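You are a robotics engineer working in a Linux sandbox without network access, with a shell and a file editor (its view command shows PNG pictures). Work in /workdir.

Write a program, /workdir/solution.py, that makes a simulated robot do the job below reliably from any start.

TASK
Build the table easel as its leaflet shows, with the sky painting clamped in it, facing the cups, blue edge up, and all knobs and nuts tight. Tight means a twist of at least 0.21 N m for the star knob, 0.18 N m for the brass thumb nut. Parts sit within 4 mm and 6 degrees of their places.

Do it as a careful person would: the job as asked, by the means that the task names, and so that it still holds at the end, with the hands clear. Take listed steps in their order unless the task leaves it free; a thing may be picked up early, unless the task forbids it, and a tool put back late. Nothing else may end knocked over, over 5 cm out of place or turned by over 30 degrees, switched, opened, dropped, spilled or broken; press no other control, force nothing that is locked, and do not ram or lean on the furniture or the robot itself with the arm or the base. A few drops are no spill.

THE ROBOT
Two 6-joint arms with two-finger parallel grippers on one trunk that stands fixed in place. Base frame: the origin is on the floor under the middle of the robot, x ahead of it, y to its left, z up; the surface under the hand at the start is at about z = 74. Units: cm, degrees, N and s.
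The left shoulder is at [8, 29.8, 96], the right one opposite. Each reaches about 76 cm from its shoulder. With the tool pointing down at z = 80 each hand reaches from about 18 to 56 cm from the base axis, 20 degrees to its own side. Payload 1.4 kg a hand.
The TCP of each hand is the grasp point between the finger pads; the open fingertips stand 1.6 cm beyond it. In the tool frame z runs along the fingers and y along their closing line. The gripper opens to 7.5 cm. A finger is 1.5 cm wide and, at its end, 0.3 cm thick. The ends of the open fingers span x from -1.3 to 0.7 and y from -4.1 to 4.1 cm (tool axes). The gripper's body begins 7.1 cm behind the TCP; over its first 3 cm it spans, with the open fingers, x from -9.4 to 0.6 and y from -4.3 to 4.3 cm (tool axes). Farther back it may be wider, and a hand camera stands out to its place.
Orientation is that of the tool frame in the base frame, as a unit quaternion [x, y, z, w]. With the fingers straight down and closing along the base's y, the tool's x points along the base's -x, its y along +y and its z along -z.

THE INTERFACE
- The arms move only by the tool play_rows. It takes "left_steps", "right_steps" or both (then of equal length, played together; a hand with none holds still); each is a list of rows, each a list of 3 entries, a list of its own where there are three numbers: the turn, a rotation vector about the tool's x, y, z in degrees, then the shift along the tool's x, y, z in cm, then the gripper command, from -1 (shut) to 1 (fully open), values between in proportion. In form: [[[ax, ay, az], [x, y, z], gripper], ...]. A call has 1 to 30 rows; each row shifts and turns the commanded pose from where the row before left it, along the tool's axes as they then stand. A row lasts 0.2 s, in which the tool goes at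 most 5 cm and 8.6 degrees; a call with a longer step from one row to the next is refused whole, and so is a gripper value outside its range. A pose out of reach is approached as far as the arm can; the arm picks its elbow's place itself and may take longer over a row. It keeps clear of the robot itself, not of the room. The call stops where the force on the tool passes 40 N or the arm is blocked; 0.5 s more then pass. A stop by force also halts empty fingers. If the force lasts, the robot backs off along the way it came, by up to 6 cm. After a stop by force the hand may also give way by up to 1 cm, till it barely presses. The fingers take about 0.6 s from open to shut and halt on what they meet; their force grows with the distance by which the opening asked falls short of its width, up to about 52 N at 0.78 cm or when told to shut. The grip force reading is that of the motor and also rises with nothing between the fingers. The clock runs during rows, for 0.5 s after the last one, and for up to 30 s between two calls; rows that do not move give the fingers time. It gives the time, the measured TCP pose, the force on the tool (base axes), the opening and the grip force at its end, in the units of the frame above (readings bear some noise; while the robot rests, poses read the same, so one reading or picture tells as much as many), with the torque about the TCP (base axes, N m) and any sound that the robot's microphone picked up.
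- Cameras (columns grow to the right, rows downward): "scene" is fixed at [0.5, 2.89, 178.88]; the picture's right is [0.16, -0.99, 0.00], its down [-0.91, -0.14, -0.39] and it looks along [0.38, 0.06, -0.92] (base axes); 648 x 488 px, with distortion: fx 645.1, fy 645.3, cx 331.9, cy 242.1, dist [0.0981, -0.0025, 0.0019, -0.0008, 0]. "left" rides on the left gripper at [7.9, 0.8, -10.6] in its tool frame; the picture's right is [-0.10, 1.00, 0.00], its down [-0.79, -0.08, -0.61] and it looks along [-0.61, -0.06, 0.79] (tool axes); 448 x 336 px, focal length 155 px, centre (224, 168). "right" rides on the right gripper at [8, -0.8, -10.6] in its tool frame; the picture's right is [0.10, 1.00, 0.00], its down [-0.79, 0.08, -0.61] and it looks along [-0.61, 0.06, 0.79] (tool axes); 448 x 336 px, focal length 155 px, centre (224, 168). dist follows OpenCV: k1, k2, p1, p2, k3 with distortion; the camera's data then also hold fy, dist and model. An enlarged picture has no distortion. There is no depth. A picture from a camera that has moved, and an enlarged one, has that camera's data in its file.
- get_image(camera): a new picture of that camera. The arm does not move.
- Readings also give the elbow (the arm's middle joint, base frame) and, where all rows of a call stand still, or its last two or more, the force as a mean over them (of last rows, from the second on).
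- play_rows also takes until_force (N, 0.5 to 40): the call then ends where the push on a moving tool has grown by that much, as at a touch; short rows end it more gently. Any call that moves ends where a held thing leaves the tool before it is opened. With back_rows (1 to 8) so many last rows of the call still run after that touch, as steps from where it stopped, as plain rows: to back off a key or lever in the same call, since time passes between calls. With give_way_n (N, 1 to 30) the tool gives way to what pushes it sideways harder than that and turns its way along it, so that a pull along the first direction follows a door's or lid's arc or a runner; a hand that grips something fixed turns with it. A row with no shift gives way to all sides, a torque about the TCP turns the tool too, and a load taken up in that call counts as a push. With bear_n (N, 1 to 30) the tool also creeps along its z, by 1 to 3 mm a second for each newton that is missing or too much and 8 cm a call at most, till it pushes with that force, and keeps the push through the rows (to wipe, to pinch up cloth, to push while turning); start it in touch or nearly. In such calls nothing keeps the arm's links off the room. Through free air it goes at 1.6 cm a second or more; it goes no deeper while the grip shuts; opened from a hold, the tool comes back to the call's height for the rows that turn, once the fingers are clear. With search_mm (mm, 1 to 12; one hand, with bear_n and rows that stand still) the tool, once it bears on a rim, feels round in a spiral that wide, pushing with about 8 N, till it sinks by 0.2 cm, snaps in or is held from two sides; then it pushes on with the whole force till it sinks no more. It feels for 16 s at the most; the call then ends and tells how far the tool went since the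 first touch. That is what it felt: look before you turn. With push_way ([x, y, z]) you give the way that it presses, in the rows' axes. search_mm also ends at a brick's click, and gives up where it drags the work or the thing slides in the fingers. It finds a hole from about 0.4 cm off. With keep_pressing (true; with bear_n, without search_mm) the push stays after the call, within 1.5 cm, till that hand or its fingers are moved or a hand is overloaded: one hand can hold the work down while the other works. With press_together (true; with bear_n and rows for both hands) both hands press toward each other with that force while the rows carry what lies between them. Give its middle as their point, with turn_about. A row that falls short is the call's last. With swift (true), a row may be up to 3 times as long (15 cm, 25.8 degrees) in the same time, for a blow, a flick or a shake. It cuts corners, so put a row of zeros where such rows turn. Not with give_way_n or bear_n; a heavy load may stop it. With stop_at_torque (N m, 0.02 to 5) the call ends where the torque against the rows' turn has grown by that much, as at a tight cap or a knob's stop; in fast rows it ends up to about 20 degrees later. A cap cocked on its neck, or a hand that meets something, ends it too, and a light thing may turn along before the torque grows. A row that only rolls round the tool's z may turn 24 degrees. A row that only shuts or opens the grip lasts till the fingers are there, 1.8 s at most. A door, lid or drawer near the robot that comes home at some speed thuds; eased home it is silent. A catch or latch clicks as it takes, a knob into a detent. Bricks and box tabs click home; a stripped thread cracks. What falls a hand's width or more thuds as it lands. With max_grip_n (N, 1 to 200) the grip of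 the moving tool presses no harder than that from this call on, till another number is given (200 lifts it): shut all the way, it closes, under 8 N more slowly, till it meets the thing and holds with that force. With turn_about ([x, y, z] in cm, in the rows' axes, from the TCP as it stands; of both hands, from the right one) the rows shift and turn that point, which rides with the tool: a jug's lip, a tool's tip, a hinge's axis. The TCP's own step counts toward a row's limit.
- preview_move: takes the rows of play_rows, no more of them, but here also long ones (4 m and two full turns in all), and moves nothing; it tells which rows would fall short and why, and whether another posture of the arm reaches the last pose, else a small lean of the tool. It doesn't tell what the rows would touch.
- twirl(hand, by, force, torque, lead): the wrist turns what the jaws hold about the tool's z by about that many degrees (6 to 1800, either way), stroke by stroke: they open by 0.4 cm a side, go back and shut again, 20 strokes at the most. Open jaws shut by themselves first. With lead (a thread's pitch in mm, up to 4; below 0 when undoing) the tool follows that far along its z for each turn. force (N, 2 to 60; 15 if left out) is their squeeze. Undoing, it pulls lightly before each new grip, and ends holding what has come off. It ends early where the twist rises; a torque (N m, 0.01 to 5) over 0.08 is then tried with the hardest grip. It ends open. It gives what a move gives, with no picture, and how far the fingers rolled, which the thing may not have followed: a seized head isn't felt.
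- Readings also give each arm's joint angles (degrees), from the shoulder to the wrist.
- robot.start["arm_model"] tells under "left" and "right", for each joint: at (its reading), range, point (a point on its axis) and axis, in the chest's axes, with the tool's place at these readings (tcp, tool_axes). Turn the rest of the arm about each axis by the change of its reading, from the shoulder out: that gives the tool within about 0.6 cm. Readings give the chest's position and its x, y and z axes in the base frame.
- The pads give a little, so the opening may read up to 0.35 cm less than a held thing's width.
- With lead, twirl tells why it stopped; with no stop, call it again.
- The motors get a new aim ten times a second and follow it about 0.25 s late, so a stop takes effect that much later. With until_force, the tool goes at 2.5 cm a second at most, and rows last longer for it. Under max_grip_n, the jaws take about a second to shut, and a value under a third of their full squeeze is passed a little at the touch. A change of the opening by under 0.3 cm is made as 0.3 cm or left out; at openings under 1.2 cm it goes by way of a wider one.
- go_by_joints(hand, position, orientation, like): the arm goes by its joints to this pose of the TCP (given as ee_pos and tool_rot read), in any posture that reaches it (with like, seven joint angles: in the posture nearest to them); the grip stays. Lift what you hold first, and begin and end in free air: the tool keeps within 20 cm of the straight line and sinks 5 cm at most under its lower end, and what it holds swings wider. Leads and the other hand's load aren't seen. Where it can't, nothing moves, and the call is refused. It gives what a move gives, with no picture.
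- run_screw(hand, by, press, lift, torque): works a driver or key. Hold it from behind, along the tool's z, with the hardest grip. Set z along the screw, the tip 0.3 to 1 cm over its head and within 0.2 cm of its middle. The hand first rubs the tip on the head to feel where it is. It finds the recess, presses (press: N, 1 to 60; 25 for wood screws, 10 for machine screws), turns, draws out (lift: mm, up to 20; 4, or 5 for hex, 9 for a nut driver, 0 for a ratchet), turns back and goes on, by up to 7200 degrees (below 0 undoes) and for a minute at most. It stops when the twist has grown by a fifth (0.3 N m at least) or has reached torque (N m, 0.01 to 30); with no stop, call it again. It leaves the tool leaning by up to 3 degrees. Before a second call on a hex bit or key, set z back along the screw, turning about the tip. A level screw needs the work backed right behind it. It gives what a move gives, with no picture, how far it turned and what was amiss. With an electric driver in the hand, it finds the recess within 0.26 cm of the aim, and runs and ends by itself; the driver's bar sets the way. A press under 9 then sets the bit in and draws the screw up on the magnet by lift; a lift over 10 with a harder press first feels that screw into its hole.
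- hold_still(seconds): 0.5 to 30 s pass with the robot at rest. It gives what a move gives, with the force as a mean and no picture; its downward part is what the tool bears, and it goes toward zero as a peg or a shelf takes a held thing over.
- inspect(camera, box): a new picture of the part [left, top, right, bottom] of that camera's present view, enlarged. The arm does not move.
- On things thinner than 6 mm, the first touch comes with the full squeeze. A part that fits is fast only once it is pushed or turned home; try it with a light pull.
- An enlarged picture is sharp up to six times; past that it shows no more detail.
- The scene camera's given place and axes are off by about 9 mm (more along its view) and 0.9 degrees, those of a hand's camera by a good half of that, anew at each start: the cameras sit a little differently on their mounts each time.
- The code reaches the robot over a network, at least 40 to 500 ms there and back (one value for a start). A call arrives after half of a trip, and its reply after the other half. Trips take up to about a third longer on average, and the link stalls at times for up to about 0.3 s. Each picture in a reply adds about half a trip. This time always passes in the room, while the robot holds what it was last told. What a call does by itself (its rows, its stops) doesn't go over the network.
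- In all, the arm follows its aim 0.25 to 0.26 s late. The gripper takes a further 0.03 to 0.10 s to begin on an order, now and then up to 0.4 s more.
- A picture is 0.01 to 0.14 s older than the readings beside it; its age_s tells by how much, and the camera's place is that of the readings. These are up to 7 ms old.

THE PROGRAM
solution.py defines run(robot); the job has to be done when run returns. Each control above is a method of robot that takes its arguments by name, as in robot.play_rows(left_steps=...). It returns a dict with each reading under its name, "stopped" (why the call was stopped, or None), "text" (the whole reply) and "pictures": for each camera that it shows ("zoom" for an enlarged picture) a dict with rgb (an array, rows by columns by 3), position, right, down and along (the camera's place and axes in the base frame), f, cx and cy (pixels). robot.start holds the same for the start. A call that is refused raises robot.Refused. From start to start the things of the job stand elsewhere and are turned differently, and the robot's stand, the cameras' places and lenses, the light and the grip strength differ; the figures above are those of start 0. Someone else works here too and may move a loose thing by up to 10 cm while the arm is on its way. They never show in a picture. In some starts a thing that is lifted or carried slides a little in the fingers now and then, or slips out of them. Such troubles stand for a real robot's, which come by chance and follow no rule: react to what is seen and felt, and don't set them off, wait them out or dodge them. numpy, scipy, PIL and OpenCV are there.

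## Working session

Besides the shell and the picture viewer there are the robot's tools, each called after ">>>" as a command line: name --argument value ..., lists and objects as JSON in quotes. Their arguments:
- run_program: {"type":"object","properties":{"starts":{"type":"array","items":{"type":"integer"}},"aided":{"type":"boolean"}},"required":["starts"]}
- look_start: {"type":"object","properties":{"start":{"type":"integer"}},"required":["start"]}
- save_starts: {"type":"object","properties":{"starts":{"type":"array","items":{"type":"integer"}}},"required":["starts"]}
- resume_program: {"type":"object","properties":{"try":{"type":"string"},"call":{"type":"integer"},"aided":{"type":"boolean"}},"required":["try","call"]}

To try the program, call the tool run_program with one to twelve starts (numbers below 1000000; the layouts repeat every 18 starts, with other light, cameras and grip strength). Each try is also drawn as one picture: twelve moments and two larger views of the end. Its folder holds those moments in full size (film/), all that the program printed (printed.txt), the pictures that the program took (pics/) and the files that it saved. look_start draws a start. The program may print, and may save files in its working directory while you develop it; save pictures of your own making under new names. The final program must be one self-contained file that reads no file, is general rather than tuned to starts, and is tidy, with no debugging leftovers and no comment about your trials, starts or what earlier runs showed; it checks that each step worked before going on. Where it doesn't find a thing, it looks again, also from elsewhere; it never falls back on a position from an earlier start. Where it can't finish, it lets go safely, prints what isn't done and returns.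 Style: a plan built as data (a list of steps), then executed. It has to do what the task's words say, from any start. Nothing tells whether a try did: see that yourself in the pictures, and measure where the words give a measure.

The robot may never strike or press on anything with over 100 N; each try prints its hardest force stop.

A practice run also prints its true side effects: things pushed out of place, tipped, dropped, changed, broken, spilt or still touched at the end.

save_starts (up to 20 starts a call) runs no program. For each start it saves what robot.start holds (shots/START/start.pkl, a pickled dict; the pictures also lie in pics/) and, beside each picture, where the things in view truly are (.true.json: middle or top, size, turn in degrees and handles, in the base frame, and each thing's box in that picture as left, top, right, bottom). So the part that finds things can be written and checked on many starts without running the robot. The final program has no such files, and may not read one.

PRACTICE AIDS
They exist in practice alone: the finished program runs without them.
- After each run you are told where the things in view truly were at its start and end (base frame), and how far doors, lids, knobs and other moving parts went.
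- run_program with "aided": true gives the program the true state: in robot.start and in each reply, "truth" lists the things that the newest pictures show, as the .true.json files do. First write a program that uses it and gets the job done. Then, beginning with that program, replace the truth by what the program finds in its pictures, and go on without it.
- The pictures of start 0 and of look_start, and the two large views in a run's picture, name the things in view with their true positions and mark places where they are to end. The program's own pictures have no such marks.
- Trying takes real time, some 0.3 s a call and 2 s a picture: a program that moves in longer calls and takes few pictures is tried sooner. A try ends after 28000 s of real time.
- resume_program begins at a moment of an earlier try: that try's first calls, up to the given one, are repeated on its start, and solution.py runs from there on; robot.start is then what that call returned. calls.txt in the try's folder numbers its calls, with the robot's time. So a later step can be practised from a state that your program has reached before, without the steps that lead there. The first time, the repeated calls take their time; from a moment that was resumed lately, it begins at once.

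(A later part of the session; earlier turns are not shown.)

```bash
cd /workdir; cat src/i_scout.py; cat src/g_find.py
```

```text
# ---------------------------------------------------------------- taking stock of the table

TILES = [box_corners((x, y, TABLE), (x + 32, y + 35, TABLE + 4)) for x in (13, 45) for y in (-45, -10, 25)]
TOURS = ((((31, 45, 96), 0, -10), ((33, 30, 95), -75, 5), ((42, 22, 97), -10, 15), ((31, 3, 95), 60, -10), ((38, 2, 96), -40, 10)),
         (((32, 38, 98), 60, 0), ((45, 38, 100), -30, 20), ((31, 16, 97), -80, -10), ((46, 8, 100), -15, 20), ((30, 20, 96), 0, -12)))
WATCHES = np.array([tool_at((0, 0, 0), yaw, pitch) for yaw in range(-150, 151, 15) for pitch in (-25, -10, 5, 20)])
GAZES = unit([(0, -0.55, 1), (-0.6, -0.4, 1), (0.6, -0.4, 1)])
KIT = ("base", "beam", "ledge", "clamp", "upright", "upright", "rail", "painting", "cup", "cup", "knob", "knob", "nut", "nut", "peg", "peg")
SURE, LIKELY = 0.8, 0.62


class Scout(Shop):
    """Finds the parts, and finds them again when they have been moved."""

    def __init__(self, robot):
        super().__init__(robot)
        self.parts = [Body(kind, SHAPES[kind], np.eye(4)) for kind in KIT]
        self.base, self.clutter, self.unmoved = self.parts[0], None, set()

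    def park(self, arm, first=True):
        """Take an arm out of the way; the other one goes before it if it has to."""
        home = forward(arm.side, (90 * SIDE[arm.side], 0, 82, 75, 0, 0))
        if gap_between(arm.reading, home)[0] > 8:
            way = self.way_to(arm, home)
            if way is None and first:
                self.park(self.other(arm), False)
            self.travel(arm, home, way)

    def watch(self, arm, point):
        """Post the other hand where its camera sees the point from another side than this arm's does, if it can."""
        other, eye = self.other(arm), arm.camera.T[:3, 3]
        rays = WATCHES[:, :3, :3] @ other.camera.local[:3, :3] @ GAZES.T
        posts = [(abs(ray @ unit(point - eye)) + far / 50, shift(*(point - far * ray - T[:3, :3] @ other.camera.local[:3, 3])) @ T)
                 for T, some in zip(WATCHES, rays) for ray in some.T for far in (20, 25, 31, 38)]
        costs = np.array([cost for cost, _ in posts]) + strain(other, np.array([[T] for _, T in posts])) / 25
        round_about = point + 1.4 * np.array([X, Y, -X, -Y, Z]) + 0.3 * Z
        screens = [body for body in self.obstacles(other, [arm.load]) if isinstance(body.shape, Shape)]
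        for k in np.argsort(costs)[:min(400, np.isfinite(costs).sum())]:
            T, q = posts[k][1], other.joints_for(posts[k][1], 1)
            eye = (T @ other.camera.local)[:3, 3]
            if slack(q) > 3 and other.room([q], other.gap, self.obstacles(other), floor=TABLE + 1) > 2.7 and sum(np.any(
                    [body.shape.hides(apply(inv(body.T), eye), apply(inv(body.T), round_about), 0.05) for body in screens], 0)) < 2:
                note("watch", round(costs[k], 2), fmt(T), eye - point)
                self.travel(other, T)
                self.look(other)
                other.watching = True
                return

    def search(self, parts, sights, least, doubt):
        """Search the sights for those of the parts that are not known, and tell whether any was found."""
        known, failed = len(self.things), set()
        for part in parts:
            if part not in self.things and part.kind not in failed:
                merit = find(part, [], sights, self.things, self.rng)
                note("find", part.kind, round(float(merit), 2), fmt(part.T))
                if merit < least:
                    failed.add(part.kind)
                else:
                    self.things.append(part)
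                    self.doubt.reset(part, doubt)
        return len(self.things) > known

    def keep(self, views, marks=()):
        self.study(views, self.things + list(marks))
        return [Sight(view, [body for body in self.screens() if body.kind in ("robot", "lens")]) for view in views]

    def tour(self, stations):
        """Pictures of the table from the scene camera and from above; yields those of each place."""
        for arm in self.arms:
            self.park(arm)
        yield [self.shoot(None, tile) for tile in TILES]
        for arm in self.arms:
            k = SIDE[arm.side]
            for (x, y, z), yaw, pitch in stations if arm.load is None else ():
                T = tool_at((x, k * y, z), k * yaw, pitch)
                q = arm.joints_for(T)
                if slack(q) > 1 and arm.room([q], arm.gap, self.obstacles(arm)) > 2.2:
                    self.travel(arm, T)
                    yield [self.shoot(arm)]
            self.park(arm)

    def review(self, album):
        """Go through the pictures again, to learn the robot's errors afresh from all that is known by now."""
        now, sights = self.reply, []
        self.distrust()
        for thing in self.things:
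            self.doubt.reset(thing, LYING * (1, 0.3, 0.3))
        self.doubt.widen_together({thing: play(0, (2, 2, 0)) for thing in self.things})
        for arm in self.arms:
            self.study([view for _, views in album for view in views if view.camera is arm.camera], arm.fingers)
        for reply, views in album:
            self.read(reply)
            self.study(views, self.things)
        for reply, views in album:
            self.read(reply)
            sights += self.keep(views, self.fixtures[:1])
        self.read(now)
        return sights

    def survey(self):
        """Find all the parts, and map what else is on the table."""
        album = []
        for stations in TOURS:
            for views in self.tour(stations):
                album.append((self.reply, views))
                if self.search(self.parts[:8], self.keep(views), 0.92, LYING * (3, 2, 2)):
                    self.study(views, self.things)
            sights, self.things = self.review(album), []
            for least in (SURE, LIKELY):
                if self.search(self.parts, sights, least, LYING):
                    sights = self.review(album)
            if len(self.things) == len(self.parts):
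                self.clutter = Clutter(sights, self.things)
                self.fixtures[1:] = [Body("clutter", self.clutter, np.eye(4))]
                return
        raise Trouble("not found: " + ", ".join(part.kind for part in self.parts if part not in self.things))

    def find_again(self, body):
        """Look for a thing that has been moved, from more and more places."""
        was, sights = body.local, []
        riders = [thing for thing in self.things if body in thing.chain()[1:]]
        others = [thing for thing in self.things if body not in thing.chain() and thing.chain()[-1].kind != "tool"]
        for stations, least in zip(TOURS, (SURE, LIKELY)):
            for views in self.tour(stations):
                sights += self.keep(views)
                merit = find(body, riders, sights, others, self.rng, was)
                note("again", body.kind, round(float(merit), 2), fmt(body.T), fmt(was))
                if merit > least:
                    if gap_between(was, body.local)[0] < 0.6:
                        self.unmoved.add(body)
                    return self.doubt.reset(body, LYING * (1.5, 0.5, 0.5))
                body.local = was
        raise Trouble("the %s is nowhere to be seen" % body.kind)


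# ---------------------------------------------------------------- finding things in pictures

# Tints are the logarithms of red / green, blue / green and green, less those of the mat: the usual ones and their spread.
MAT = [((0, 0, 0), (0.035, 0.05, 0.8))]
PALE_WOOD = [((0.28, -0.12, 0.05), (0.07, 0.1, 0.35))]
DARK_WOOD = [((0.32, -0.06, -0.5), (0.1, 0.1, 0.4))]
BRASS = [((0.3, -0.65, -0.3), (0.12, 0.25, 0.5)), ((0.12, -0.1, 0.35), (0.06, 0.2, 0.15))]
BLACK = [((0.11, 0.11, -0.75), (0.06, 0.07, 0.4))]
STEEL = [((0.105, 0.1, -0.1), (0.04, 0.05, 0.8))]
WHITE = [((0.12, 0.11, 0.25), (0.05, 0.07, 0.3)), ((0.14, 0.09, 0.5), (0.08, 0.1, 0.2))]
Face = collections.namedtuple("Face", "tint height length width holes")
FACES = {"base": Face(PALE_WOOD, BOARD, 25, 14.5, [(x, STUD_Y, BOARD + 0.4) for x in both(STUD_X)]),
         "beam": Face(DARK_WOOD, BEAM, 24, 4, []),
         "ledge": Face(PALE_WOOD, LEDGE, 21, 5.6, [(x, LEDGE_Y + 0.3, LEDGE) for x in both(POST_X)]),
         "clamp": Face(DARK_WOOD, 2.3, 15, 5.8, [(x, CLAMP_Y + 0.3, 2.3) for x in both(POST_X)]),
         "upright": Face(PALE_WOOD, 1.8, 1.8, 23.6, [(0, -0.9, CROSS_HOLE)]),
         "rail": Face(PALE_WOOD, 1.2, 13.6, 2.4, []),
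         "painting": Face(WHITE, 13.8, 18, 1.8, []),
         "cup": Face(STEEL, 3.0, 4.2, 4.2, []),
         "knob": Face(BLACK, 1.4, 3, 3, []),
         "nut": Face(BRASS, 1.4, 2.6, 2.6, []),
         "peg": Face(STEEL, 4.7, 1.3, 1.3, [])}
REST = {kind: np.eye(4) for kind in FACES} | {"upright": shift(0, -11.8, 0.9) @ turn(X, -90)}
# How a part may lie, the usual way first: the painting comes in a holder, and a peg may topple.
STANCES = {kind: [(face, REST[kind])] for kind, face in FACES.items()}
STANCES["painting"].insert(0, (FACES["painting"], shift(z=0.8)))
STANCES["peg"].append((Face(STEEL, 1.2, 1.2, 4.6, []), shift(0, -2.7, 0.7) @ turn(X, -90)))
CELL = 0.4
AREA = np.stack(np.meshgrid(np.arange(10, 80, CELL), np.arange(-50, 62, CELL), indexing="ij"), -1)


def likeness(tints, usual):
    return np.max([np.exp(-0.5 * np.square((tints - np.float32(mean)) / np.float32(spread)).sum(-1)) for mean, spread in usual], 0)


class Sight(View):
    """A view that is kept for later, with its camera and the robot fixed as they stood."""

    def __init__(self, view, robot):
        self.__dict__.update(view.__dict__, camera=Body("camera", None, view.camera.T), charts={})
        self.robot = [body if body.shape is STAND else Body("robot", body.shape, body.T) for body in robot
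                      if body.kind != "lens" or body.parent is not view.camera.parent]
        self.blind = self.cover(self.robot)
        levels = np.log(cv2.GaussianBlur(self.rgb, (0, 0), 0.8).astype(np.float32) + 6)
        self.tints = np.dstack([levels[..., 0] - levels[..., 1], levels[..., 2] - levels[..., 1], levels[..., 1]])
        green = self.tints[::3, ::3][(self.tints[::3, ::3] * (1, 1, -1) < (-0.05, -0.01, -4.3)).all(-1)]
        self.tints -= np.median(green, 0) if len(green) > 200 else np.float32((-0.12, -0.1, 5.2))
        self.mat = likeness(self.tints, MAT)

    def cover(self, bodies):
        """The pixels in which these bodies hide the table, and a rim round them."""
        U = np.stack(np.meshgrid(*(np.arange(2, n, 4) for n in self.size)), -1)
        hidden = self.hidden(self.ground(U, TABLE).reshape(-1, 3), bodies).reshape(U.shape[:2])
        return cv2.resize(cv2.dilate(hidden.astype(np.uint8), np.ones((3, 3))), tuple(self.size), interpolation=cv2.INTER_NEAREST) > 0

    def sample(self, image, P):
        """What an image of this view has at the points, and how sharply it shows them: not at all where it doesn't."""
        Q = apply(inv(self.camera.T), P)
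        U = self.project(Q)
        u, v = np.moveaxis(np.clip(U + 0.5, 0, self.size - 1).astype(int), -1, 0)
        sharp = np.minimum(self.f[0] * Q[..., 2] / (Q * Q).sum(-1), 4.5) ** 2
        return image[v, u], sharp * (self.inside(U, 1) & (Q[..., 2] > 2) & ~self.blind[v, u])


def mean_over(sights, images, P, unseen):
    total, weight = unseen, 1.0
    for sight, image in zip(sights, images):
        values, sharp = sight.sample(image, P)
        total, weight = total + values * sharp, weight + sharp
    return total / weight


def level(z, grid=AREA):
    return np.dstack([grid, np.full(grid.shape[:2], TABLE + z)])


def candidates(face, sights, others):
    """Poses on the table at which a patch of the right size and tint lies, the likeliest first, with their scores."""
    chart = mean_over(sights, [likeness(sight.tints, face.tint) for sight in sights], level(face.height), 0.25)
    if others:
        taken = distances(level(1.0).reshape(-1, 3), others) < 0.2
        chart[taken.reshape(chart.shape)] = 0.0
    mats = [sight.mat for sight in sights]
    chart *= 1 - mean_over(sights, mats, level(face.height), 0.2)
    if face.length == face.width:
        chart -= np.maximum(*(cv2.morphologyEx(chart, cv2.MORPH_OPEN, np.ones(strip)) for strip in ((1, 25), (25, 1))))
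    bare = mean_over(sights, mats, level(0), 0.2).astype(np.float32)
    n = math.ceil(math.hypot(face.length, face.width) / 2 / CELL) + 8
    offsets = np.stack(np.meshgrid(*[np.arange(-n, n + 1) * CELL] * 2, indexing="ij"), -1)
    yaws = [0] if face.length == face.width else range(0, 180, 3)
    scores = []
    for yaw in yaws:
        off = np.abs(offsets @ turn(Z, yaw)[:2, :2])
        out = np.linalg.norm(off, axis=2) - face.width / 2 if len(yaws) == 1 else (off - (face.length / 2, face.width / 2)).max(2)
        inner, rim = np.clip(0.5 - out / CELL, 0, 1), np.clip(1.5 - np.abs(out - 0.8) / CELL, 0, 1)
        round_about = (np.abs(out - 1.8) < 1.2).astype(float)
        contrast = cv2.filter2D(chart.astype(np.float32), -1, inner / inner.sum() - 0.8 * rim / rim.sum())
        scores.append(contrast * np.minimum(1, cv2.filter2D(bare, -1, round_about / round_about.sum()) / 0.35))
    best, way = np.max(scores, 0), np.argmax(scores, 0)
    peaks = np.argwhere((best == cv2.dilate(best, np.ones((7, 7)))) & (best > 0.1))
    peaks = sorted(map(tuple, peaks), key=lambda peak: -best[peak])
    return [(best[peak], on_table(*AREA[peak], yaws[way[peak]])) for peak in peaks]


def blueness(sights, T):
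    """How much bluer a painting at T is in front near its top than near its foot."""
    P = apply(T, [(x, -0.9, z) for z in (11.5, 3.5) for x in (-6, -3, 0, 3, 6)])
    facing = [sight for sight in sights if apply(inv(T), sight.camera.T[:3, 3])[1] < -4]
    blue = mean_over(facing, [sight.tints[..., 1] for sight in facing], P, np.zeros(len(P)))
    return float(np.median(blue[:5]) - np.median(blue[5:]))


def try_at(body, riders, T, rest, sights, others, rng):
    """Fit the body, with what rides on it, to the sights that show it best, beginning at T. Returns its support."""
    body.local = T @ rest
    P = apply(body.T, body.shape.cloud(3.0))
    best = sorted(((sight.sample(sight.blind, P)[1].mean(), k) for k, sight in enumerate(sights)), reverse=True)[:5]
    shown = [sights[k] for sharp, k in best if sharp > 0.2]
    wide = np.clip(np.ptp(body.shape.corners, axis=0).max() / 12, 0.4, 1.2)
    alone = len({tuple(sight.camera.T[:3, 3]) for sight in sights}) == 1
    fit(shown, [body] + riders, {body: play((2 * alone, 2 * alone, 2), (wide, wide, alone))}, others + riders, rng=rng)
    each = np.array([(0, 0)] + [sight.support(part, others + riders + [body]) for sight in shown for part in [body] + riders])
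    found = body.local @ inv(rest)
    body.local = on_table(*(T if alone else found)[:2, 3], heading(found)) @ rest
    return each[:, 0] @ each[:, 1] / (each[:, 1].sum() + 10)


def find(body, riders, sights, others, rng, near=None):
    """Search the sights for the body and leave it at its likeliest place. Returns how good a find that is."""
    best, firm = (0.0, body.local), [other for other in others if is_small(body) or not is_small(other)]
    for face, rest in STANCES[body.kind][:1 if near is None else None]:
        found = [(score, T) for score, T in candidates(face, sights, others) if near is None or gap_between(near, T)[0] < 26]
        two_ended = face.holes or body.kind == "painting" or rest[2, 2] < 0.5
        for score, T in found[:20]:
            if 0.85 + score / 3 < best[0] and score < found[0][0]:
                break
            for yaw in (0, 180) if two_ended else (0,):
                merit = try_at(body, riders, T @ turn(Z, yaw), rest, sights, others, rng) + score / 3
                if face.holes and not riders:
                    tints = [sight.sample(sight.tints, apply(body.T, face.holes)) for sight in sights]
                    merit -= 0.15 * sum(likeness(tint, face.tint) @ sharp for tint, sharp in tints) / (1 + sum(sharp.sum() for _, sharp in tints))
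                if body.kind == "painting":
                    merit += np.clip(blueness(sights, body.T), -0.3, 0.3) - 0.3
                if clearance(apply(body.T, body.shape.cloud(1.0)), firm, floor=0) < -0.4:
                    merit = 0.0
                note("try", body.kind, round(float(score), 2), round(float(merit), 2), fmt(body.T))
                best = max(best, (merit, body.local), key=lambda item: item[0])
    body.local = best[1]
    return best[0]


def opened(mask, size):
    """The mask without what is narrower than the size."""
    return binary_opening(mask, np.ones((size, size)))


class Clutter:
    """All on the table that is neither mat nor a known thing, as high as the sights leave room for; what is narrow is low."""

    GRID = np.stack(np.meshgrid(np.arange(10.0, 95), np.arange(-70.0, 66), indexing="ij"), -1)
    TOP = 28

    def __init__(self, sights, things):
        mats = [cv2.erode((sight.mat > 0.3).astype(np.uint8), np.ones((2, 2))) for sight in sights]
        strange = [(mat == 0) & ~sight.cover(things) for sight, mat in zip(sights, mats)]
        clear = np.array([mean_over(sights, mats, level(z + 0.4, self.GRID), 0.0) > 0.12 for z in range(self.TOP)])
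        known = distances(level(1.0, self.GRID).reshape(-1, 3), things).reshape(clear[0].shape) < 1.2
        bare = opened(mean_over(sights, mats, level(0, self.GRID), 0.0) + known > 0.4, 3).astype(np.uint8)
        patch = max(cv2.findContours(bare, cv2.RETR_EXTERNAL, cv2.CHAIN_APPROX_SIMPLE)[0], key=cv2.contourArea)
        self.table = cv2.fillConvexPoly(np.zeros_like(bare), cv2.convexHull(patch), 1)
        odd = opened((mean_over(sights, strange, level(0.4, self.GRID), 0.0) > 0.5) & ~clear[0] & ~known & (cv2.erode(self.table, None) > 0), 2)
        filled = odd & ~np.maximum.accumulate(clear, 0)
        filled[5:] &= cv2.dilate(opened(odd, 7).astype(np.uint8), np.ones((7, 7))) > 0
        self.filled = np.moveaxis(filled, 0, -1)
        self.room = distance_transform_edt(~np.pad(self.filled, ((0, 0), (0, 0), (0, 5)))) - 0.7
        self.corners = box_corners(np.r_[self.GRID[0, 0], TABLE], np.r_[self.GRID[-1, -1], TABLE + self.TOP])

    def distance(self, P):
        return map_coordinates(self.room, (P - self.corners[0] - (0, 0, 0.4)).T, order=1, mode="nearest")

    def bears(self, P):
        """Whether the table lies under the points."""
        return map_coordinates(self.table, (P - self.corners[0]).T[:2], order=0) > 0
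```

```bash
cd /workdir; cat src/h_shop.py; cat all21.sh; ls -la tmp/s*.txt | head -60
```

```text
# ---------------------------------------------------------------- the robot and what it knows

class Trouble(Exception):
    """A step did not go as it should."""


class Lost(Trouble):
    """A thing is not where it should be."""

    def __init__(self, body):
        super().__init__("the %s is not where it was" % body.kind)
        self.body = body


TREMOR = np.array([0.45, 0.45, 0.55, 0.7, 0.7, 0.7])
LYING = play((0, 0, 1), (1, 1, 0))
IN_HAND = play((0.6, 1.5, 0.6), (0.15, 0.06, 0.15))


def read_pose(reply, side):
    return pose(Rotation.from_quat(reply[side + "_tool_rot"]).as_matrix(), reply[side + "_ee_pos"])


def row(A, B, grip):
    step = untwist(inv(A) @ B)
    return [np.degrees(step[:3]).round(4).tolist(), step[3:].round(4).tolist(), grip]


def pooled(shares):
    """The support of some bodies taken together; where they are out of sight, nothing speaks against them."""
    each = np.array(list(shares.values()))
    return (each[:, 0] @ each[:, 1] + 4) / (each[:, 1].sum() + 4)


def is_small(part):
    return np.ptp(part.shape.corners, axis=0).max() < 6


def reach_of(body, margin=0.6):
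    """The corners of a box round the body."""
    lo, hi = body.bounds()
    return box_corners(lo - margin, hi + margin)


def paced(poses, cm, degrees):
    """Rows' poses along a finely given way, with a gentle start and end."""
    lengths = np.cumsum([0] + [max(far / cm, angle / degrees, 1e-6) for far, angle in map(gap_between, poses, poses[1:])])
    n = math.ceil(lengths[-1] + 2) if lengths[-1] > 1 else 1
    speeds = np.minimum(np.minimum(np.arange(n) + 1, n - np.arange(n)) / 3, 1)
    marks = np.interp(np.cumsum(speeds) / speeds.sum() * lengths[-1], lengths, np.arange(len(poses)))
    return [blend(poses[k], poses[k + 1], m - k) for m in marks for k in [min(int(m), len(poses) - 2)]]


class Shop:
    """Moves the arms, takes pictures and keeps the model of the table in step with them."""

    def __init__(self, robot):
        start = robot.start
        self.robot, self.rng, self.doubt = robot, np.random.default_rng(0), Doubt()
        self.things, self.fixtures = [], [Body("robot", STAND, np.eye(4))]
        self.lenses, self.scene = start["pictures"], Body("camera", None, np.eye(4))
        self.arms = [Arm(side, inv(read_pose(start, side)) @ picture_pose(self.lenses[side])) for side in SIDE]
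        self.distrust()
        self.read(start)
        for arm in self.arms:
            arm.aim = arm.reading

    def distrust(self):
        """Forget what has been learnt about the errors of the arms and cameras."""
        self.scene.local, self.fixtures[0].local = picture_pose(self.lenses["scene"]), np.eye(4)
        self.doubt.reset(self.scene, play(0.7, 0.8))
        self.doubt.reset(self.fixtures[0], play((0, 0, 0.3), (0.4, 0.2, 0.1)))
        for arm in self.arms:
            arm.camera.local, arm.errors[:] = arm.mount, 0
            self.doubt.reset(arm, np.eye(ERRORS))
            self.doubt.reset(arm.camera, play(0.35, 0.4))

    def read(self, reply):
        for arm in self.arms:
            far, angle = gap_between(arm.reading, read_pose(reply, arm.side))
            arm.reading, arm.gap = read_pose(reply, arm.side), reply[arm.side + "_finger_gap"]
            self.doubt.fade(arm, math.exp(-far / 25 - angle / 50 - (0.06 if far > 0.03 else 0)))
            arm.update()
        self.reply = reply
        return reply

    def other(self, arm):
        return self.arms[1 - self.arms.index(arm)]

    def obstacles(self, arm, but=()):
        things = [thing for thing in self.things if arm.load not in thing.chain() and thing not in but]
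        return things + self.fixtures + self.other(arm).bodies()

    # -- moving

    def play(self, arm, aims, **options):
        """Play rows through these commanded poses; tells why they stopped, if they did."""
        longest = np.array([4.9, 8.4]) * (3 if options.get("swift") else 1)
        aims = [blend(A, B, (k + 1) / n) for A, B in zip([arm.aim] + aims, aims)
                for n in [1 + int(max(gap_between(A, B) / longest))] for k in range(n)]
        for k in range(0, len(aims), 30):
            some = aims[k:k + 30]
            rows = [row(A, B, arm.grip) for A, B in zip([arm.aim] + some, some)]
            reply = self.read(self.robot.play_rows(**{arm.side + "_steps": rows}, **options))
            arm.aim = arm.reading if reply["stopped"] else some[-1]
            note("play", arm.side, len(rows), options, reply)
            if arm.load and arm.grip == -1 and arm.gap < arm.grasp.width - 0.8:
                part, arm.load = arm.load, None
                raise Lost(self.fallen(part))
            if reply["stopped"]:
                return reply["stopped"]
        return None

    def fallen(self, part):
        """A part has left the fingers or its seat: it is taken to lie on the table below till it is found."""
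        part.attach(None)
        part.local = shift(z=TABLE - part.bounds()[0][2]) @ part.local
        self.doubt.reset(part, LYING)
        return part

    def reading_for(self, arm, T):
        q = arm.joints_for(T)
        if slack(q) < -0.5:
            raise Trouble("a pose is out of the %s arm's reach" % arm.side)
        return forward(arm.side, q)

    def glide(self, arm, T, cm=1.0, degrees=4.0, **options):
        """Move the tool straight to T."""
        way = [arm.aim] + line_of(arm.aim, self.reading_for(arm, T), 50, 50)
        return self.play(arm, paced(way, cm, degrees), **options)

    def shaken(self, arm, aims, sizes):
        """The aims with a tremor of the joints laid over them, which undoes their friction."""
        return [forward(arm.side, inverse(arm.side, aim) + (-1) ** k * size * TREMOR) for k, (aim, size) in enumerate(zip(aims, sizes))]

    def settle(self, arm, T, cm=1.0, close=0.07, lag=2.0):
        """Move the tool straight to T through free air, and make up for what it falls short, unless that is over the lag."""
        start = arm.aim
        for trust in (1.0, 0.7, 0.6):
            goal = self.reading_for(arm, T)
            aims = paced([arm.aim, goal], cm, 4.0) + self.shaken(arm, [goal] * 9, np.linspace(1, 0, 9))
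            if self.play(arm, aims) or gap_between(arm.aim, arm.reading)[0] > lag:
                self.play(arm, paced([arm.aim, start], cm, 4.0))
                raise Trouble("the %s hand was stopped" % arm.side)
            arm.aim = blend(arm.aim, arm.reading, trust)
            far, angle = gap_between(arm.tool.T, T)
            if far < close and angle < 6 * close:
                return
        if far > 0.5:
            raise Trouble("the %s hand falls short" % arm.side)

    def way_to(self, arm, T):
        goal = inverse(arm.side, self.reading_for(arm, T))
        return next(filter(None, (find_way(arm, goal, self.obstacles(arm), self.rng, margin) for margin in (1.8, 1.1))), None)

    def travel(self, arm, T, way=None):
        """Bring the tool to T round all that is in the way."""
        way = way or self.way_to(arm, T)
        if way is None:
            raise Trouble("there is no free way for the %s arm" % arm.side)
        arm.aim, arm.watching, arm.travelled, aims = arm.reading, False, True, []
        for a, b in zip(way, way[1:]):
            poses = [forward(arm.side, q) for q in [a] + between(a, b, 1.5)]
            aims += paced(poses, *((3.5, 7.5) if arm.load is None else (2.5, 6.0)))
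        if self.play(arm, aims) or gap_between(arm.reading, arm.aim)[0] > 3:
            raise Trouble("the %s arm was held up on its way" % arm.side)

    def open(self, arm, gap):
        arm.grip = float(np.clip(gap / 3.75 - 1, -1, 1))
        self.play(arm, [arm.aim])

    def shut(self, arm, force):
        arm.grip = -1.0
        self.play(arm, [arm.aim], max_grip_n=force)

    # -- looking

    def shoot(self, arm=None, around=None):
        """A picture of an arm's camera or of the scene camera; an enlarged one of the points around, if given."""
        name, camera = (arm.side, arm.camera) if arm else ("scene", self.scene)
        if around is None:
            return View(self.robot.get_image(camera=name)["pictures"][name], camera)
        lens = self.lenses[name]
        size = np.array(lens["rgb"].shape[1::-1])
        Q = apply(inv(camera.T), around)
        U = np.clip(Q[:, :2] / np.maximum(Q[:, 2:], 1) * lens["f"] + (lens["cx"], lens["cy"]), 0, size)
        half = size / 2 * np.clip(((np.ptp(U, axis=0) + 16) / size).max(), 0.22, 1)
        middle = np.clip((U.min(0) + U.max(0)) / 2, half, size - half)
        box = np.r_[middle - half, middle + half].round().astype(int).tolist()
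        return View(self.robot.inspect(camera=name, box=box)["pictures"]["zoom"], camera)

    def screens(self):
        return self.things + self.fixtures[:1] + [body for arm in self.arms for body in arm.bodies()]

    def supports(self, views, bodies, across=False):
        """For each body, the share of its visible edge that the views confirm, and how many points that is."""
        screens, shares = self.screens(), {}
        for body in bodies:
            each = np.array([view.support(body, screens, across) for view in views])
            shares[body] = (each[:, 0] @ each[:, 1] / max(1, each[:, 1].sum()), int(each[:, 1].sum()))
        return shares

    def study(self, views, marks):
        """Bring the model into line with what these pictures show of the marks. Returns the supports of those in view."""
        arms = [arm for arm in self.arms if any(view.camera is arm.camera for view in views)]
        screens = self.screens()
        targets = [mark for mark in marks if any(len(view.visible(mark, screens)[0]) >= 8 for view in views)]
        for attempt in range(2):
            nodes = {node for body in targets + [view.camera for view in views] for node in body.chain()}
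            bodies = [key for key in self.doubt.spans if key in nodes]
            free, gain = self.doubt.freedom(bodies, [arm for arm in self.arms if arm in arms or arm.tool in nodes])
            before = {body: body.local for body in free}
            a, spread = fit(views, targets, free, screens, rng=self.rng)
            if attempt == 0:
                shares = self.supports(views, targets)
            for body, local in before.items():
                body.local = local
            good = [body for body in targets if shares[body][0] > 0.4]
            if len(good) == len(targets) or attempt == 1:
                self.doubt.accept(gain, a, spread)
            if len(good) in (0, len(targets)):
                break
            targets = good
        for view in views:
            view.charts = {}
        note("study", views, shares, self)
        return shares

    def confirmed(self, views, body):
        """The support of a body; for a long one, that of its cross edges where this is less, as when it has slid."""
        share = self.supports(views, [body])[body]
        cross = share if is_small(body) else self.supports(views, [body], True)[body]
        return min((part * count + 4) / (count + 4) for part, count in (share, cross))

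    def look(self, arm, around=None, needed=None, whole=True, afar=None):
        """Study the hand's view, and the parts of it and of a second camera's that show the points around and afar.

        The needed thing and the load are sought more widely where they don't show. Returns the pictures."""
        def seek(body, doubt, support, gain):
            before, mark = support(), self.doubt.mark()
            if before < 0.55:
                self.doubt.widen(body, doubt)
                self.study(views, marks)
                if support() < before + gain:
                    self.doubt.rewind(mark)
                note("seek", body.kind, before, support())

        def showing(body):
            return pooled(self.supports(views, [thing for thing in self.things if body in thing.chain()]))

        for thing in self.things:
            if thing.parent is None:
                self.doubt.widen(thing, LYING * (0.1, 0.03, 0.03))
        self.doubt.widen(self.scene, play(0.02, 0.03))
        carried, arm.travelled = arm.load and arm.travelled, False
        if carried:
            self.doubt.widen(arm.load, IN_HAND)
        views = [self.shoot(arm)] if whole else []
        second = self.other(arm) if self.other(arm).watching else None
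        views += [self.shoot(camera, P) for camera, P in ((arm, around), (second, afar)) if P is not None]
        marks = self.things + arm.fingers * (arm.load is None)
        shares = self.study(views, marks)
        if needed and afar is None and not any(needed in body.chain() for body in shares):
            views.append(self.shoot(None, reach_of(needed, 6)))
            self.study(views, marks)
        if needed:
            seek(needed, LYING * (5, 1.2, 1.2), lambda: showing(needed), 0.03)
        if arm.load:
            seek(arm.load, 4 * IN_HAND, lambda: self.confirmed(views, arm.load) if carried else showing(arm.load), 0.15)
        if needed and showing(needed) < 0.45:
            raise Lost(needed)
        return views
export OMP_NUM_THREADS=1; cd /workdir; echo $@ | tr ' ' '\n' | xargs -P 2 -I{} sh -c 'Q=1 python t21.py {} > tmp/s{}.txt 2>&1'; for s in $@; do cat tmp/s$s.txt | cut -c1-240; done
-rw-r--r-- 1 agent agent 184 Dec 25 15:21 tmp/s126.txt
-rw-r--r-- 1 agent agent 185 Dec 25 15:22 tmp/s133.txt
-rw-r--r-- 1 agent agent 187 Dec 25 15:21 tmp/s137.txt
-rw-r--r-- 1 agent agent 218 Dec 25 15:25 tmp/s36.txt
-rw-r--r-- 1 agent agent 183 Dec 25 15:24 tmp/s37.txt
-rw-r--r-- 1 agent agent 187 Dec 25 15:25 tmp/s38.txt
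-rw-r--r-- 1 agent agent 186 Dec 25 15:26 tmp/s39.txt
-rw-r--r-- 1 agent agent 183 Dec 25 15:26 tmp/s40.txt
-rw-r--r-- 1 agent agent 183 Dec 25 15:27 tmp/s41.txt
-rw-r--r-- 1 agent agent 187 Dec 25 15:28 tmp/s42.txt
-rw-r--r-- 1 agent agent 184 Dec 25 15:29 tmp/s43.txt
-rw-r--r-- 1 agent agent 183 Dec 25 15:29 tmp/s44.txt
-rw-r--r-- 1 agent agent 186 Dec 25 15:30 tmp/s45.txt
-rw-r--r-- 1 agent agent 183 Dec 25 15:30 tmp/s46.txt
-rw-r--r-- 1 agent agent   0 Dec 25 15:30 tmp/s47.txt
-rw-r--r-- 1 agent agent   0 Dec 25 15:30 tmp/s48.txt
-rw-r--r-- 1 agent agent 138 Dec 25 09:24 tmp/s49.txt
-rw-r--r-- 1 agent agent 137 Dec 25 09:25 tmp/s50.txt
-rw-r--r-- 1 agent agent 138 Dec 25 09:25 tmp/s51.txt
-rw-r--r-- 1 agent agent 135 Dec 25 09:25 tmp/s52.txt
-rw-r--r-- 1 agent agent 138 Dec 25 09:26 tmp/s53.txt
-rw-r--r-- 1 agent agent 137 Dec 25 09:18 tmp/s56.txt
-rw-r--r-- 1 agent agent 139 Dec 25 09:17 tmp/s62.txt
-rw-r--r-- 1 agent agent 139 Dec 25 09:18 tmp/s63.txt
-rw-r--r-- 1 agent agent 139 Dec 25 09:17 tmp/s66.txt
-rw-r--r-- 1 agent agent 186 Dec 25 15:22 tmp/s90.txt
```

```bash
cd /workdir; for s in 126 133 137 90 36 37 38 39 40 41 42 43 44 45 46 47 48; do cat tmp/s$s.txt | cut -c1-240; done; cat src/j_grasp.py; cat fake.py | head -150
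```

```text
126 44s err [np.float64(1.9), np.float64(2.6)] sup 0.75 ['gauge [0.  0.1] 0.2 1.001 stand 0.0'] ba 1.15 be 1.07 le 1.04 cl 1.13 up 1.15 ra 1.10 pa 1.08 cu 0.80 kn 0.81 nu 0.91 pe 0.89
133 61s err [np.float64(2.5), np.float64(2.3)] sup 0.85 ['gauge [-0.  0.] 0.0 1.002 stand -0.0'] ba 1.09 be 1.09 le 1.11 cl 1.14 up 1.18 ra 1.19 pa 1.13 cu 0.93 kn 0.92 nu 0.73 pe 0.81
137 62s err [np.float64(2.7), np.float64(2.1)] sup 0.81 ['gauge [ 0.1 -0. ] -0.2 1.000 stand 0.0'] ba 1.16 be 1.04 le 1.06 cl 1.12 up 1.18 ra 1.13 pa 1.16 cu 0.84 kn 1.03 nu 0.98 pe 0.97
90 54s err [np.float64(1.8), np.float64(2.5)] sup 0.78 ['gauge [ 0.1 -0.1] -0.1 1.001 stand 0.1'] ba 1.13 be 0.96 le 1.04 cl 1.17 up 1.03 ra 1.10 pa 1.15 cu 0.89 kn 1.00 nu 0.79 pe 0.83
36 not found: cup
36 150s err [np.float64(2.2), np.float64(2.4)] sup 0.83 ['gauge [0.1 0.1] -0.1 1.002 stand 0.1', 'cup MISSING'] ba 1.22 be 1.07 le 1.04 cl 1.11 up 1.11 ra 1.03 pa 1.15 cu 0.37 kn 0.89 nu 0.89 pe 0.97
37 82s err [np.float64(2.7), np.float64(1.4)] sup 0.85 ['gauge [0.  0.1] 0.3 1.001 stand 0.1'] ba 1.04 be 1.18 le 1.16 cl 1.15 up 1.02 ra 1.09 pa 1.13 cu 1.02 kn 0.98 nu 0.87 pe 0.87
38 77s err [np.float64(1.6), np.float64(1.5)] sup 0.82 ['gauge [ 0.  -0.1] -0.0 1.004 stand -0.0'] ba 1.08 be 1.05 le 1.09 cl 1.12 up 1.14 ra 1.21 pa 1.15 cu 0.95 kn 0.79 nu 0.82 pe 0.85
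39 49s err [np.float64(1.6), np.float64(2.6)] sup 0.82 ['gauge [ 0.  -0.2] 0.0 1.002 stand -0.0'] ba 1.03 be 1.13 le 1.10 cl 1.14 up 1.15 ra 1.21 pa 1.11 cu 0.92 kn 0.85 nu 0.82 pe 0.84
40 61s err [np.float64(2.6), np.float64(2.0)] sup 0.79 ['gauge [ 0. -0.] 0.1 1.000 stand 0.1'] ba 1.15 be 1.18 le 1.04 cl 1.14 up 1.11 ra 1.17 pa 1.13 cu 0.85 kn 0.81 nu 0.87 pe 0.81
41 73s err [np.float64(2.9), np.float64(2.7)] sup 0.75 ['gauge [ 0. -0.] 0.0 1.001 stand 0.0'] ba 1.07 be 1.10 le 1.12 cl 1.14 up 1.20 ra 1.04 pa 1.06 cu 0.86 kn 0.80 nu 0.63 pe 0.82
42 90s err [np.float64(1.8), np.float64(2.5)] sup 0.81 ['gauge [-0.1 -0.2] -0.1 1.001 stand -0.1'] ba 1.16 be 1.16 le 1.09 cl 1.04 up 1.16 ra 1.05 pa 1.18 cu 0.82 kn 0.86 nu 0.84 pe 0.80
43 130s err [np.float64(2.6), np.float64(2.2)] sup 0.86 ['gauge [0.1 0.1] 0.0 1.004 stand 0.0'] ba 1.15 be 1.11 le 1.06 cl 1.12 up 1.20 ra 1.05 pa 1.14 cu 1.07 kn 0.93 nu 0.79 pe 0.88
44 87s err [np.float64(2.2), np.float64(2.3)] sup 0.81 ['gauge [ 0. -0.] 0.1 1.001 stand 0.1'] ba 1.03 be 1.11 le 1.09 cl 1.19 up 1.17 ra 1.08 pa 1.12 cu 0.97 kn 1.07 nu 0.82 pe 0.88
45 63s err [np.float64(2.4), np.float64(2.2)] sup 0.83 ['gauge [ 0.2 -0.1] -0.1 1.001 stand 0.1'] ba 1.16 be 1.10 le 1.12 cl 1.17 up 1.07 ra 1.07 pa 1.12 cu 0.96 kn 1.01 nu 0.79 pe 0.86
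46 79s err [np.float64(1.7), np.float64(2.4)] sup 0.81 ['gauge [0.1 0. ] 0.1 1.002 stand 0.2'] ba 1.02 be 1.15 le 1.16 cl 1.12 up 1.06 ra 1.03 pa 1.05 cu 1.03 kn 1.02 nu 0.79 pe 0.93
48 71s err [np.float64(1.9), np.float64(2.3)] sup 0.88 ['gauge [ 0. -0.] -0.1 1.002 stand 0.0'] ba 1.15 be 1.18 le 1.01 cl 1.14 up 1.14 ra 1.17 pa 1.15 cu 0.89 kn 0.98 nu 0.99 pe 1.02


# ---------------------------------------------------------------- choosing how to hold a part

class Grasp:
    """The tool in a part's axes, the part's width between the pads, the opening to come with, and a cost."""

    def __init__(self, pose, width, opening, cost):
        self.pose, self.width, self.opening, self.cost = pose, width, opening, cost


def pinch(point, pitch, level, depth=0.7):
    """The tool with the point between its pads, depth beyond the TCP, raised or lowered till the fingers reach the level."""
    G = tool_at(point, 0, pitch) @ shift(-0.1, 0, -depth)
    return shift(z=level - apply(G, FINGERS[1].corners)[:, 2].min()) @ G


def across(width, opening, places, level, pitches, extra=0):
    """Grasps across a part that lies along x, from both of its ends' sides; the first place and pitch are the best."""
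    return [Grasp(turn(Z, yaw) @ pinch((x, 0, 0), pitch, level), width, opening,
                  extra + abs(x - places[0]) / 4 + abs(pitch - pitches[0]) / 30)
            for yaw in (0, 180) for x in places for pitch in pitches]


def about(width, opening, level, pitches, extra=0):
    """Grasps of a round part; the first pitch is the best."""
    return [Grasp(pinch((0, 0, 0), pitch, level), width, opening, extra + abs(pitch - pitches[0]) / 20) for pitch in pitches]


def moved(T, grasps):
    return [Grasp(T @ g.pose, g.width, g.opening, g.cost) for g in grasps]


def turns(step):
    return np.array([turn(Z, angle) for angle in range(0, 360, step)])


ROUND, TWO_WAYS, ONE_WAY = turns(15), turns(180), turns(360)
LAID = turn(X, 90) @ turn(Z, 90)
BY_SOCKET = [Grasp(shift(x=k * 8.97) @ turn(Z, 90) @ pinch((0.02, 0, 0), pitch, BEAM - 0.8 - pitch / 60, 1.4), 6.07, 7.5, 3 - pitch / 5)
             for k in (-1, 1) for pitch in (-10, -14, -18, -24)]
Handling = collections.namedtuple("Handling", "turns squeeze grasps")
HANDLING = {
    "base": Handling(ONE_WAY, 200, moved(shift(0, STUD_Y, BOARD), across(4, 5.6, (0,), 0.6, (0, 15, -15, 30)))),
    "beam": Handling(TWO_WAYS, 200, across(4, 5.0, (0,), 1.4, (0, 15, 30, -15))[:4] + BY_SOCKET),
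    "knob": Handling(ROUND, 200, about(3.05, 4.4, 0.25, (0, 15, 30, 45, -15))),
    "upright": Handling(TWO_WAYS, 200, [Grasp(LAID @ pinch((z, 0, 0), pitch, -0.55), 1.8, 2.6, abs(z - 9) / 3 + abs(pitch + 20) / 15)
                                       for z in (9, 11, 13) for pitch in (-30, -20, -12, 0)]),
    "peg": Handling(ROUND, 200, about(1.4, 2.8, 3.05, (-30, -42, -20, -10, 0, 15, 30, 45))
                    + moved(LAID @ turn(Z, 180), across(1.4, 2.8, (-3.9,), -0.5, (46, 35, 20, 0, -20), 4)[:5])),
    "ledge": Handling(ONE_WAY, 200, across(5.6, 6.8, (-8.9,), 0.2, (47, 43, 51)) + across(5.6, 6.8, (0, -4), 0.3, (0, 20, -20))),
    "painting": Handling(ONE_WAY, 200, across(1.8, 3.4, (0, -4), 11.2, (20, 32, 45)) + across(1.8, 3.4, (-7.5,), 11.0, (45, 60, 75), 2)),
    "clamp": Handling(ONE_WAY, 200, across(5.8, 7.0, (0, -3, -5.5, 3), 0.3, (15, 0, 30, 45))),
    "rail": Handling(TWO_WAYS, 200, across(2.4, 3.8, (0, -2.5, 2.5, -5, 5), 0.2, (15, 0, 30, 45))[:20]),
    "nut": Handling(ROUND, 200, about(2.6, 4.0, 0.3, (25, 35, 45, 12, 0, -15))),
    "cup": Handling(ROUND, 25, about(4.2, 5.8, 1.6, (30, 42, 50, 15, 0, -15, -30))),
}
NUDGE, YIELDING = 0.9, ("beam", "upright", "ledge", "clamp", "rail", "knob", "nut", "cup")
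LIFT = np.array([shift(z=height) for height in (4.5, 2, 0)])


def over(part, height):
    """The offset from which a hand comes down on a part: at a slant, close to the robot's stand."""
    return shift(0.3 * height * (part.bounds()[0][0] < FRONT + 1.5), 0, height)


def overhang(part):
    """How far a part has to slide out from under the stand before it can be lifted."""
    return max(0.0, FRONT + 0.6 - part.bounds()[0][0])


class Option(collections.namedtuple("Option", "cost arm grasp pose")):
    """A part at a pose, held by an arm with a grasp."""

    def room(self, obstacles):
        qs = [self.arm.joints_for(lift @ self.pose @ self.grasp.pose, 1) for lift in LIFT[::2]]
        return self.arm.room(qs, self.grasp.opening, obstacles, floor=0, own=False)


def strain(arm, tools):
    """How hard runs of tool poses (along the last axis but two) are on the arm; infinite where it can't do them."""
    q = inverse(arm.side, tools)
    lens = (tools @ arm.camera.local[:, 3])[..., :3]
    barred = (STAND.distance(lens.reshape(-1, 3)).reshape(lens.shape[:-1]) < 1.5) | (lens[..., 2] < TABLE + 1.2)
    least = np.where(barred, -1, slack(q)).min(-1)
    return np.where(least < 0, np.inf, np.maximum(0, 30 - least) ** 2 / 120 + np.abs(q[..., -1, 4:]) @ (1 / 90, 1 / 200))


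def ease(arm, held, kind, poses, offsets):
    """The cost of this grasp for each of the part's poses and each of its like turns, obstacles aside."""
    tools = offsets @ (poses[..., None, :, :] @ HANDLING[kind].turns @ held.pose)[..., None, :, :]
    lowest = tools[..., 2, :] @ np.array([(x, y, z, 1) for x, _, z in TIPS for y in both(held.opening / 2)]).T
    return np.where(lowest.min((-1, -2)) < TABLE - 0.1, np.inf, strain(arm, tools))


def only_nudges(arm, qs, gap, obstacles):
    """Whether the fingertips go free, so that their sloping backs at most edge a loose part aside."""
    firm = [body for body in obstacles if body.parent or body.kind not in YIELDING]
    tips = np.vstack([cloud[cloud[:, 2] > 0.8] + (0, way * gap / 2, 0) for way, cloud in FINGER_CLOUDS.items()])
    tips = np.vstack([apply(arm.tool_of(links(arm.side, q)), tips) for q in qs])
    return clearance(tips, obstacles, floor=0) > 0.15 and arm.room(qs, gap, firm, floor=TABLE - 0.6) > 0


def screened(eye, point, obstacles):
    """Whether a part hides what lies round the point from the eye."""
    point = point + 1.2 * unit(eye - point)
    near = [body for body in obstacles if body.kind in HANDLING and np.linalg.norm(body.T[:3, 3] - point) < 25]
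    return any(body.shape.hides(apply(inv(body.T), eye), apply(inv(body.T), [point]), -0.3)[0] for body in near)


def best_turn(arm, held, kind, T, offsets, obstacles):
    """The best of the like turns of a part at T for this grasp, with the hand going through the offsets."""
    best, costs = Option(math.inf, arm, held, None), ease(arm, held, kind, T, offsets)
    for k in np.argsort(costs):
        if costs[k] >= best.cost:
            break
        qs = [arm.joints_for(offset @ T @ HANDLING[kind].turns[k] @ held.pose, 1) for offset in offsets]
        if slack(np.array(qs)).min() < 2:
            continue
        room = arm.room(qs[-1:], held.opening, obstacles, floor=TABLE - 0.6)
        if room > -NUDGE:
            room = min(room, arm.room(qs[:-1], held.opening, obstacles, floor=TABLE - 0.6))
        cost = costs[k] + 4 * max(0, 0.7 - room)
        if cost < best.cost and HANDLING[kind].turns is ROUND:
            eye = (offsets[-2] @ T @ ROUND[k] @ held.pose @ arm.camera.local)[:3, 3]
            cost += 6 * screened(eye, apply(T, (0, 0, SHAPES[kind].corners[:, 2].max())), obstacles)
        if cost < best.cost and (room > 0 or room > -NUDGE and only_nudges(arm, qs, held.opening, obstacles)):
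            best = Option(cost, arm, held, T @ HANDLING[kind].turns[k])
    return best


def options(arms, kind, T, offsets, obstacles):
    """For each arm and grasp that can serve, the best way to hold a part at T."""
    found = (best_turn(arm, held, kind, T, offsets, obstacles) for arm in arms for held in HANDLING[kind].grasps)
    return {(option.arm, option.grasp): option for option in found if option.pose is not None}


def best_pair(picks, puts):
    """The cost, pick and put of the best grasp that serves at both ends."""
    pairs = [(picks[key].cost + puts[key].cost + key[1].cost, picks[key], puts[key]) for key in picks if key in puts]
    return min(pairs, key=lambda pair: pair[0], default=(math.inf, None, None))


FINGERTIP = Grasp(np.eye(4), 0, 0, 0)
TIPS = np.array([(0.68, 0, 1.55), (-0.35, 0, 1.4)])
TOUCHES = np.array([tool_at((0, 0, 0), yaw, pitch) @ turn(Z, roll) for yaw in range(-90, 91, 15)
                    for pitch in (-52, -40, -25, -12, 0, 20, 40, 52, 60, 70) for roll in (0, -60, 60, -90, 90)])


def hover(T, normal):
    return shift(*(1.5 * normal)) @ T @ shift(z=-2)


def best_touch(arms, points, normal, moves, obstacles, part=None, dent=0.4):
    """The option for setting shut fingertips on one of these points and going through the moves, denting no part deeper."""
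    tips = TIPS @ TOUCHES[:, :3, :3].transpose(0, 2, 1)
    tips = tips[np.arange(len(tips)), (tips @ normal).argmin(1)]
    tools = np.array([shift(*(point - tip)) @ R for point in points for R, tip in zip(TOUCHES, tips)])
    slants = np.degrees(np.arccos(np.clip(-tools[:, :3, 2] @ normal, -1, 1)))
    runs = np.stack([hover(tools, normal)] + [shift(*move) @ tools for move in moves] + [hover(shift(*moves[-1]) @ tools, normal)], 1)
    costs = np.array([strain(arm, runs) + np.where(slants < 66, slants / 15, np.inf) for arm in arms])
    for i, k in np.argwhere(np.isfinite(costs))[np.argsort(costs[np.isfinite(costs)])][:300]:
        arm = arms[i]
        qs = np.array([arm.joints_for(T, 1) for T in runs[k]])
        if slack(qs).min() > 1.5 and arm.room(qs, 0, obstacles) > 0.2:
            if part is None or arm.room([arm.joints_for(shift(*(dent * normal)) @ tools[k])], 0, [part]) > 0:
                return Option(costs[i, k], arm, FINGERTIP, tools[k])
    return None
"""python fake.py layouts... : runs solution.py on a kinematic robot whose world is the program's own model"""
import sys,os,pickle,json,time,re,numpy as np
def run(s,code):
    os.makedirs('/workdir/tmp/fake%d'%s,exist_ok=True); os.chdir('/workdir/tmp/fake%d'%s)
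    G={'__name__':'sol'}; exec(compile(code,'solution.py','exec'),G); G['truths']=lambda *a:[]
    R=G['Rotation']
    class Fake:
        Refused=type('Refused',(Exception,),{})
        def __init__(f):
            f.start=pickle.load(open('/workdir/shots/%d/start.pkl'%s,'rb'))
            f.r={k:v for k,v in f.start.items() if k not in('pictures','truth')}; f.T={h:G['read_pose'](f.start,h) for h in('left','right')}; f.n=0; f.pics=0
        def play_rows(f,**k):
            G['_C'][0]+=1; f.r['stopped']=None; f.r['text']=''; m=3 if k.get('swift') else 1; f.r['time']+=.8; W=G['W']
            for h in f.T:
                rows=k.get(h+'_steps',[]); assert len(rows)<=30
                if 'stop_at_torque' in k and rows and min(W.out_of(G['SEATS'][n],p) for n,p in W.seated.items() if p.parent.kind=='tool')<0.03:
                    f.r['stopped']='torque'; rows=rows[:2]
                for a,b,g in rows:
                    assert np.linalg.norm(a)<8.61*m and np.linalg.norm(b)<5*m,(a,b)
                    f.T[h]=f.T[h]@G['twist'](np.r_[np.radians(a),b]); f.r[h+'_finger_gap']=3.75*(1+g) if g>-1 else W.__dict__.get('width',0); f.r['time']+=.2
                    q=G['inverse'](h,f.T[h])
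                    if G['slack'](q)<-1: G['say']('LIMIT',h,q.round())
                f.r[h+'_ee_pos']=f.T[h][:3,3].round(4).tolist(); f.r[h+'_tool_rot']=R.from_matrix(f.T[h][:3,:3]).as_quat().tolist()
            return dict(f.r)
    F=Fake(); B=G['Builder']; clasp=B.clasp; opn=B.open
    def begin(robot): G['W']=B(robot); return G['W']
    def checkpoint(w,k,step): G['say']('STEP',k,step[0],step[1] if len(step)>1 and isinstance(step[1],str) else '','cpu %.0f'%(time.process_time()-c)); return k<=int(os.environ.get('UPTO',99))
    G['begin']=begin; G['checkpoint']=checkpoint
    def fclasp(self,arm,part,held,*a,**k): self.width=held.width; return clasp(self,arm,part,held,*a,**k)
    def fopen(self,arm,gap): self.width=0; return opn(self,arm,gap)
    def shoot(*a,**k): F.pics+=1
    def survey(w):
        parts,clutter=pickle.load(open('/workdir/tmp/world%d.pkl'%s,'rb'))
        for b,(kind,T) in zip(w.parts,parts): b.local=T; w.things.append(b); w.doubt.reset(b,G['LYING'])
        w.clutter=G['Clutter'].__new__(G['Clutter']); w.clutter.__dict__.update(clutter); w.fixtures[1:]=[G['Body']('clutter',w.clutter,np.eye(4))]
        for arm in w.arms: w.park(arm)
    rel=B.release
    def frel(self,arm,parent,T,doubt):
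        part=arm.load; rel(self,arm,parent,T,doubt)
        if part.kind=='upright' and parent: part.local[2,3]=G['FOOT']
    B.release=frel
    B.find_again=lambda *a:None; B.bottomed=lambda *a:True; B.clasp=fclasp; B.open=fopen; B.shoot=shoot; B.survey=survey
    B.supports=lambda self,views,bodies,across=False:{b:(1.0,100) for b in bodies}
    B.study=lambda self,views,targets=None,**k:{t:(1.0,100) for t in self.things}
    if os.path.exists('/workdir/hook.py'): exec(open('/workdir/hook.py').read(),G)
    t=time.time(); c=time.process_time(); G['run'](F); G['_LOG'].close()
    L=open('log.txt').read().split('\n'); print('==',s,'%.0fs'%(time.time()-t),'sim %.0f pics %d calls %d'%(F.r['time'],F.pics,G['_C'][0]))
    keep=os.environ.get('K','TROUBLE|Error|File|LIMIT')
    print('\n'.join(l[:170] for l in L if re.search(keep,l) and '  play' not in l and 'turned' not in l),flush=True)
    return G
if __name__=='__main__':
    code=open('/workdir/solution.py').read()
    for s in sys.argv[1:]: G=run(int(s),code)
```

```bash
cd /workdir; cat ent.py; ls runs | tail -12; python ent.py "upright" runs/041_start129 runs/041_start131 runs/041_start132 runs/041_start133 runs/041_start136 2>&1 | cut -c1-200 | head -70
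```

```text
import sys,re,glob
for run in sys.argv[2:]:
  for d in sorted(glob.glob('/workdir/runs/%s*'%run)):
    L=[l.rstrip() for l in open(d+'/log.txt') if '  study' not in l and '  play' not in l and ' align ' not in l]
    on=False
    for i,l in enumerate(L):
        if 'STEP' in l:
            on=re.search(sys.argv[1],l)
            if on: print(d[-11:],l[:60])
        if not on: continue
        g=lambda s:re.sub(r'\s+',' ',' '.join(re.findall(r'\[[^\]]*\]',s)[:2]))
        if 'choose' in l or 'TROUBLE' in l or 'snug' in l: print('   ',l[:110])
        if ' entry ' in l:
            b=[x for x in L[:i] if ' seen ' in x][-1]; m=re.findall(r'\[[^\]]*\]',l)
            print('    ',l.split()[1],'trial',m[0],'pre',g(b),'| read',re.sub(r'\s+',' ',m[1]),'| post',g(L[i+1]))
        if ' seated ' in l: print('     last',g([x for x in L[:i] if ' seen ' in x][-1]),'seated',g(l), l.split()[0])
040_start110
040_start112
040_start114
040_start118
041_start126
041_start127
041_start129
041_start131
041_start132
041_start133
041_start136
041_start137
```

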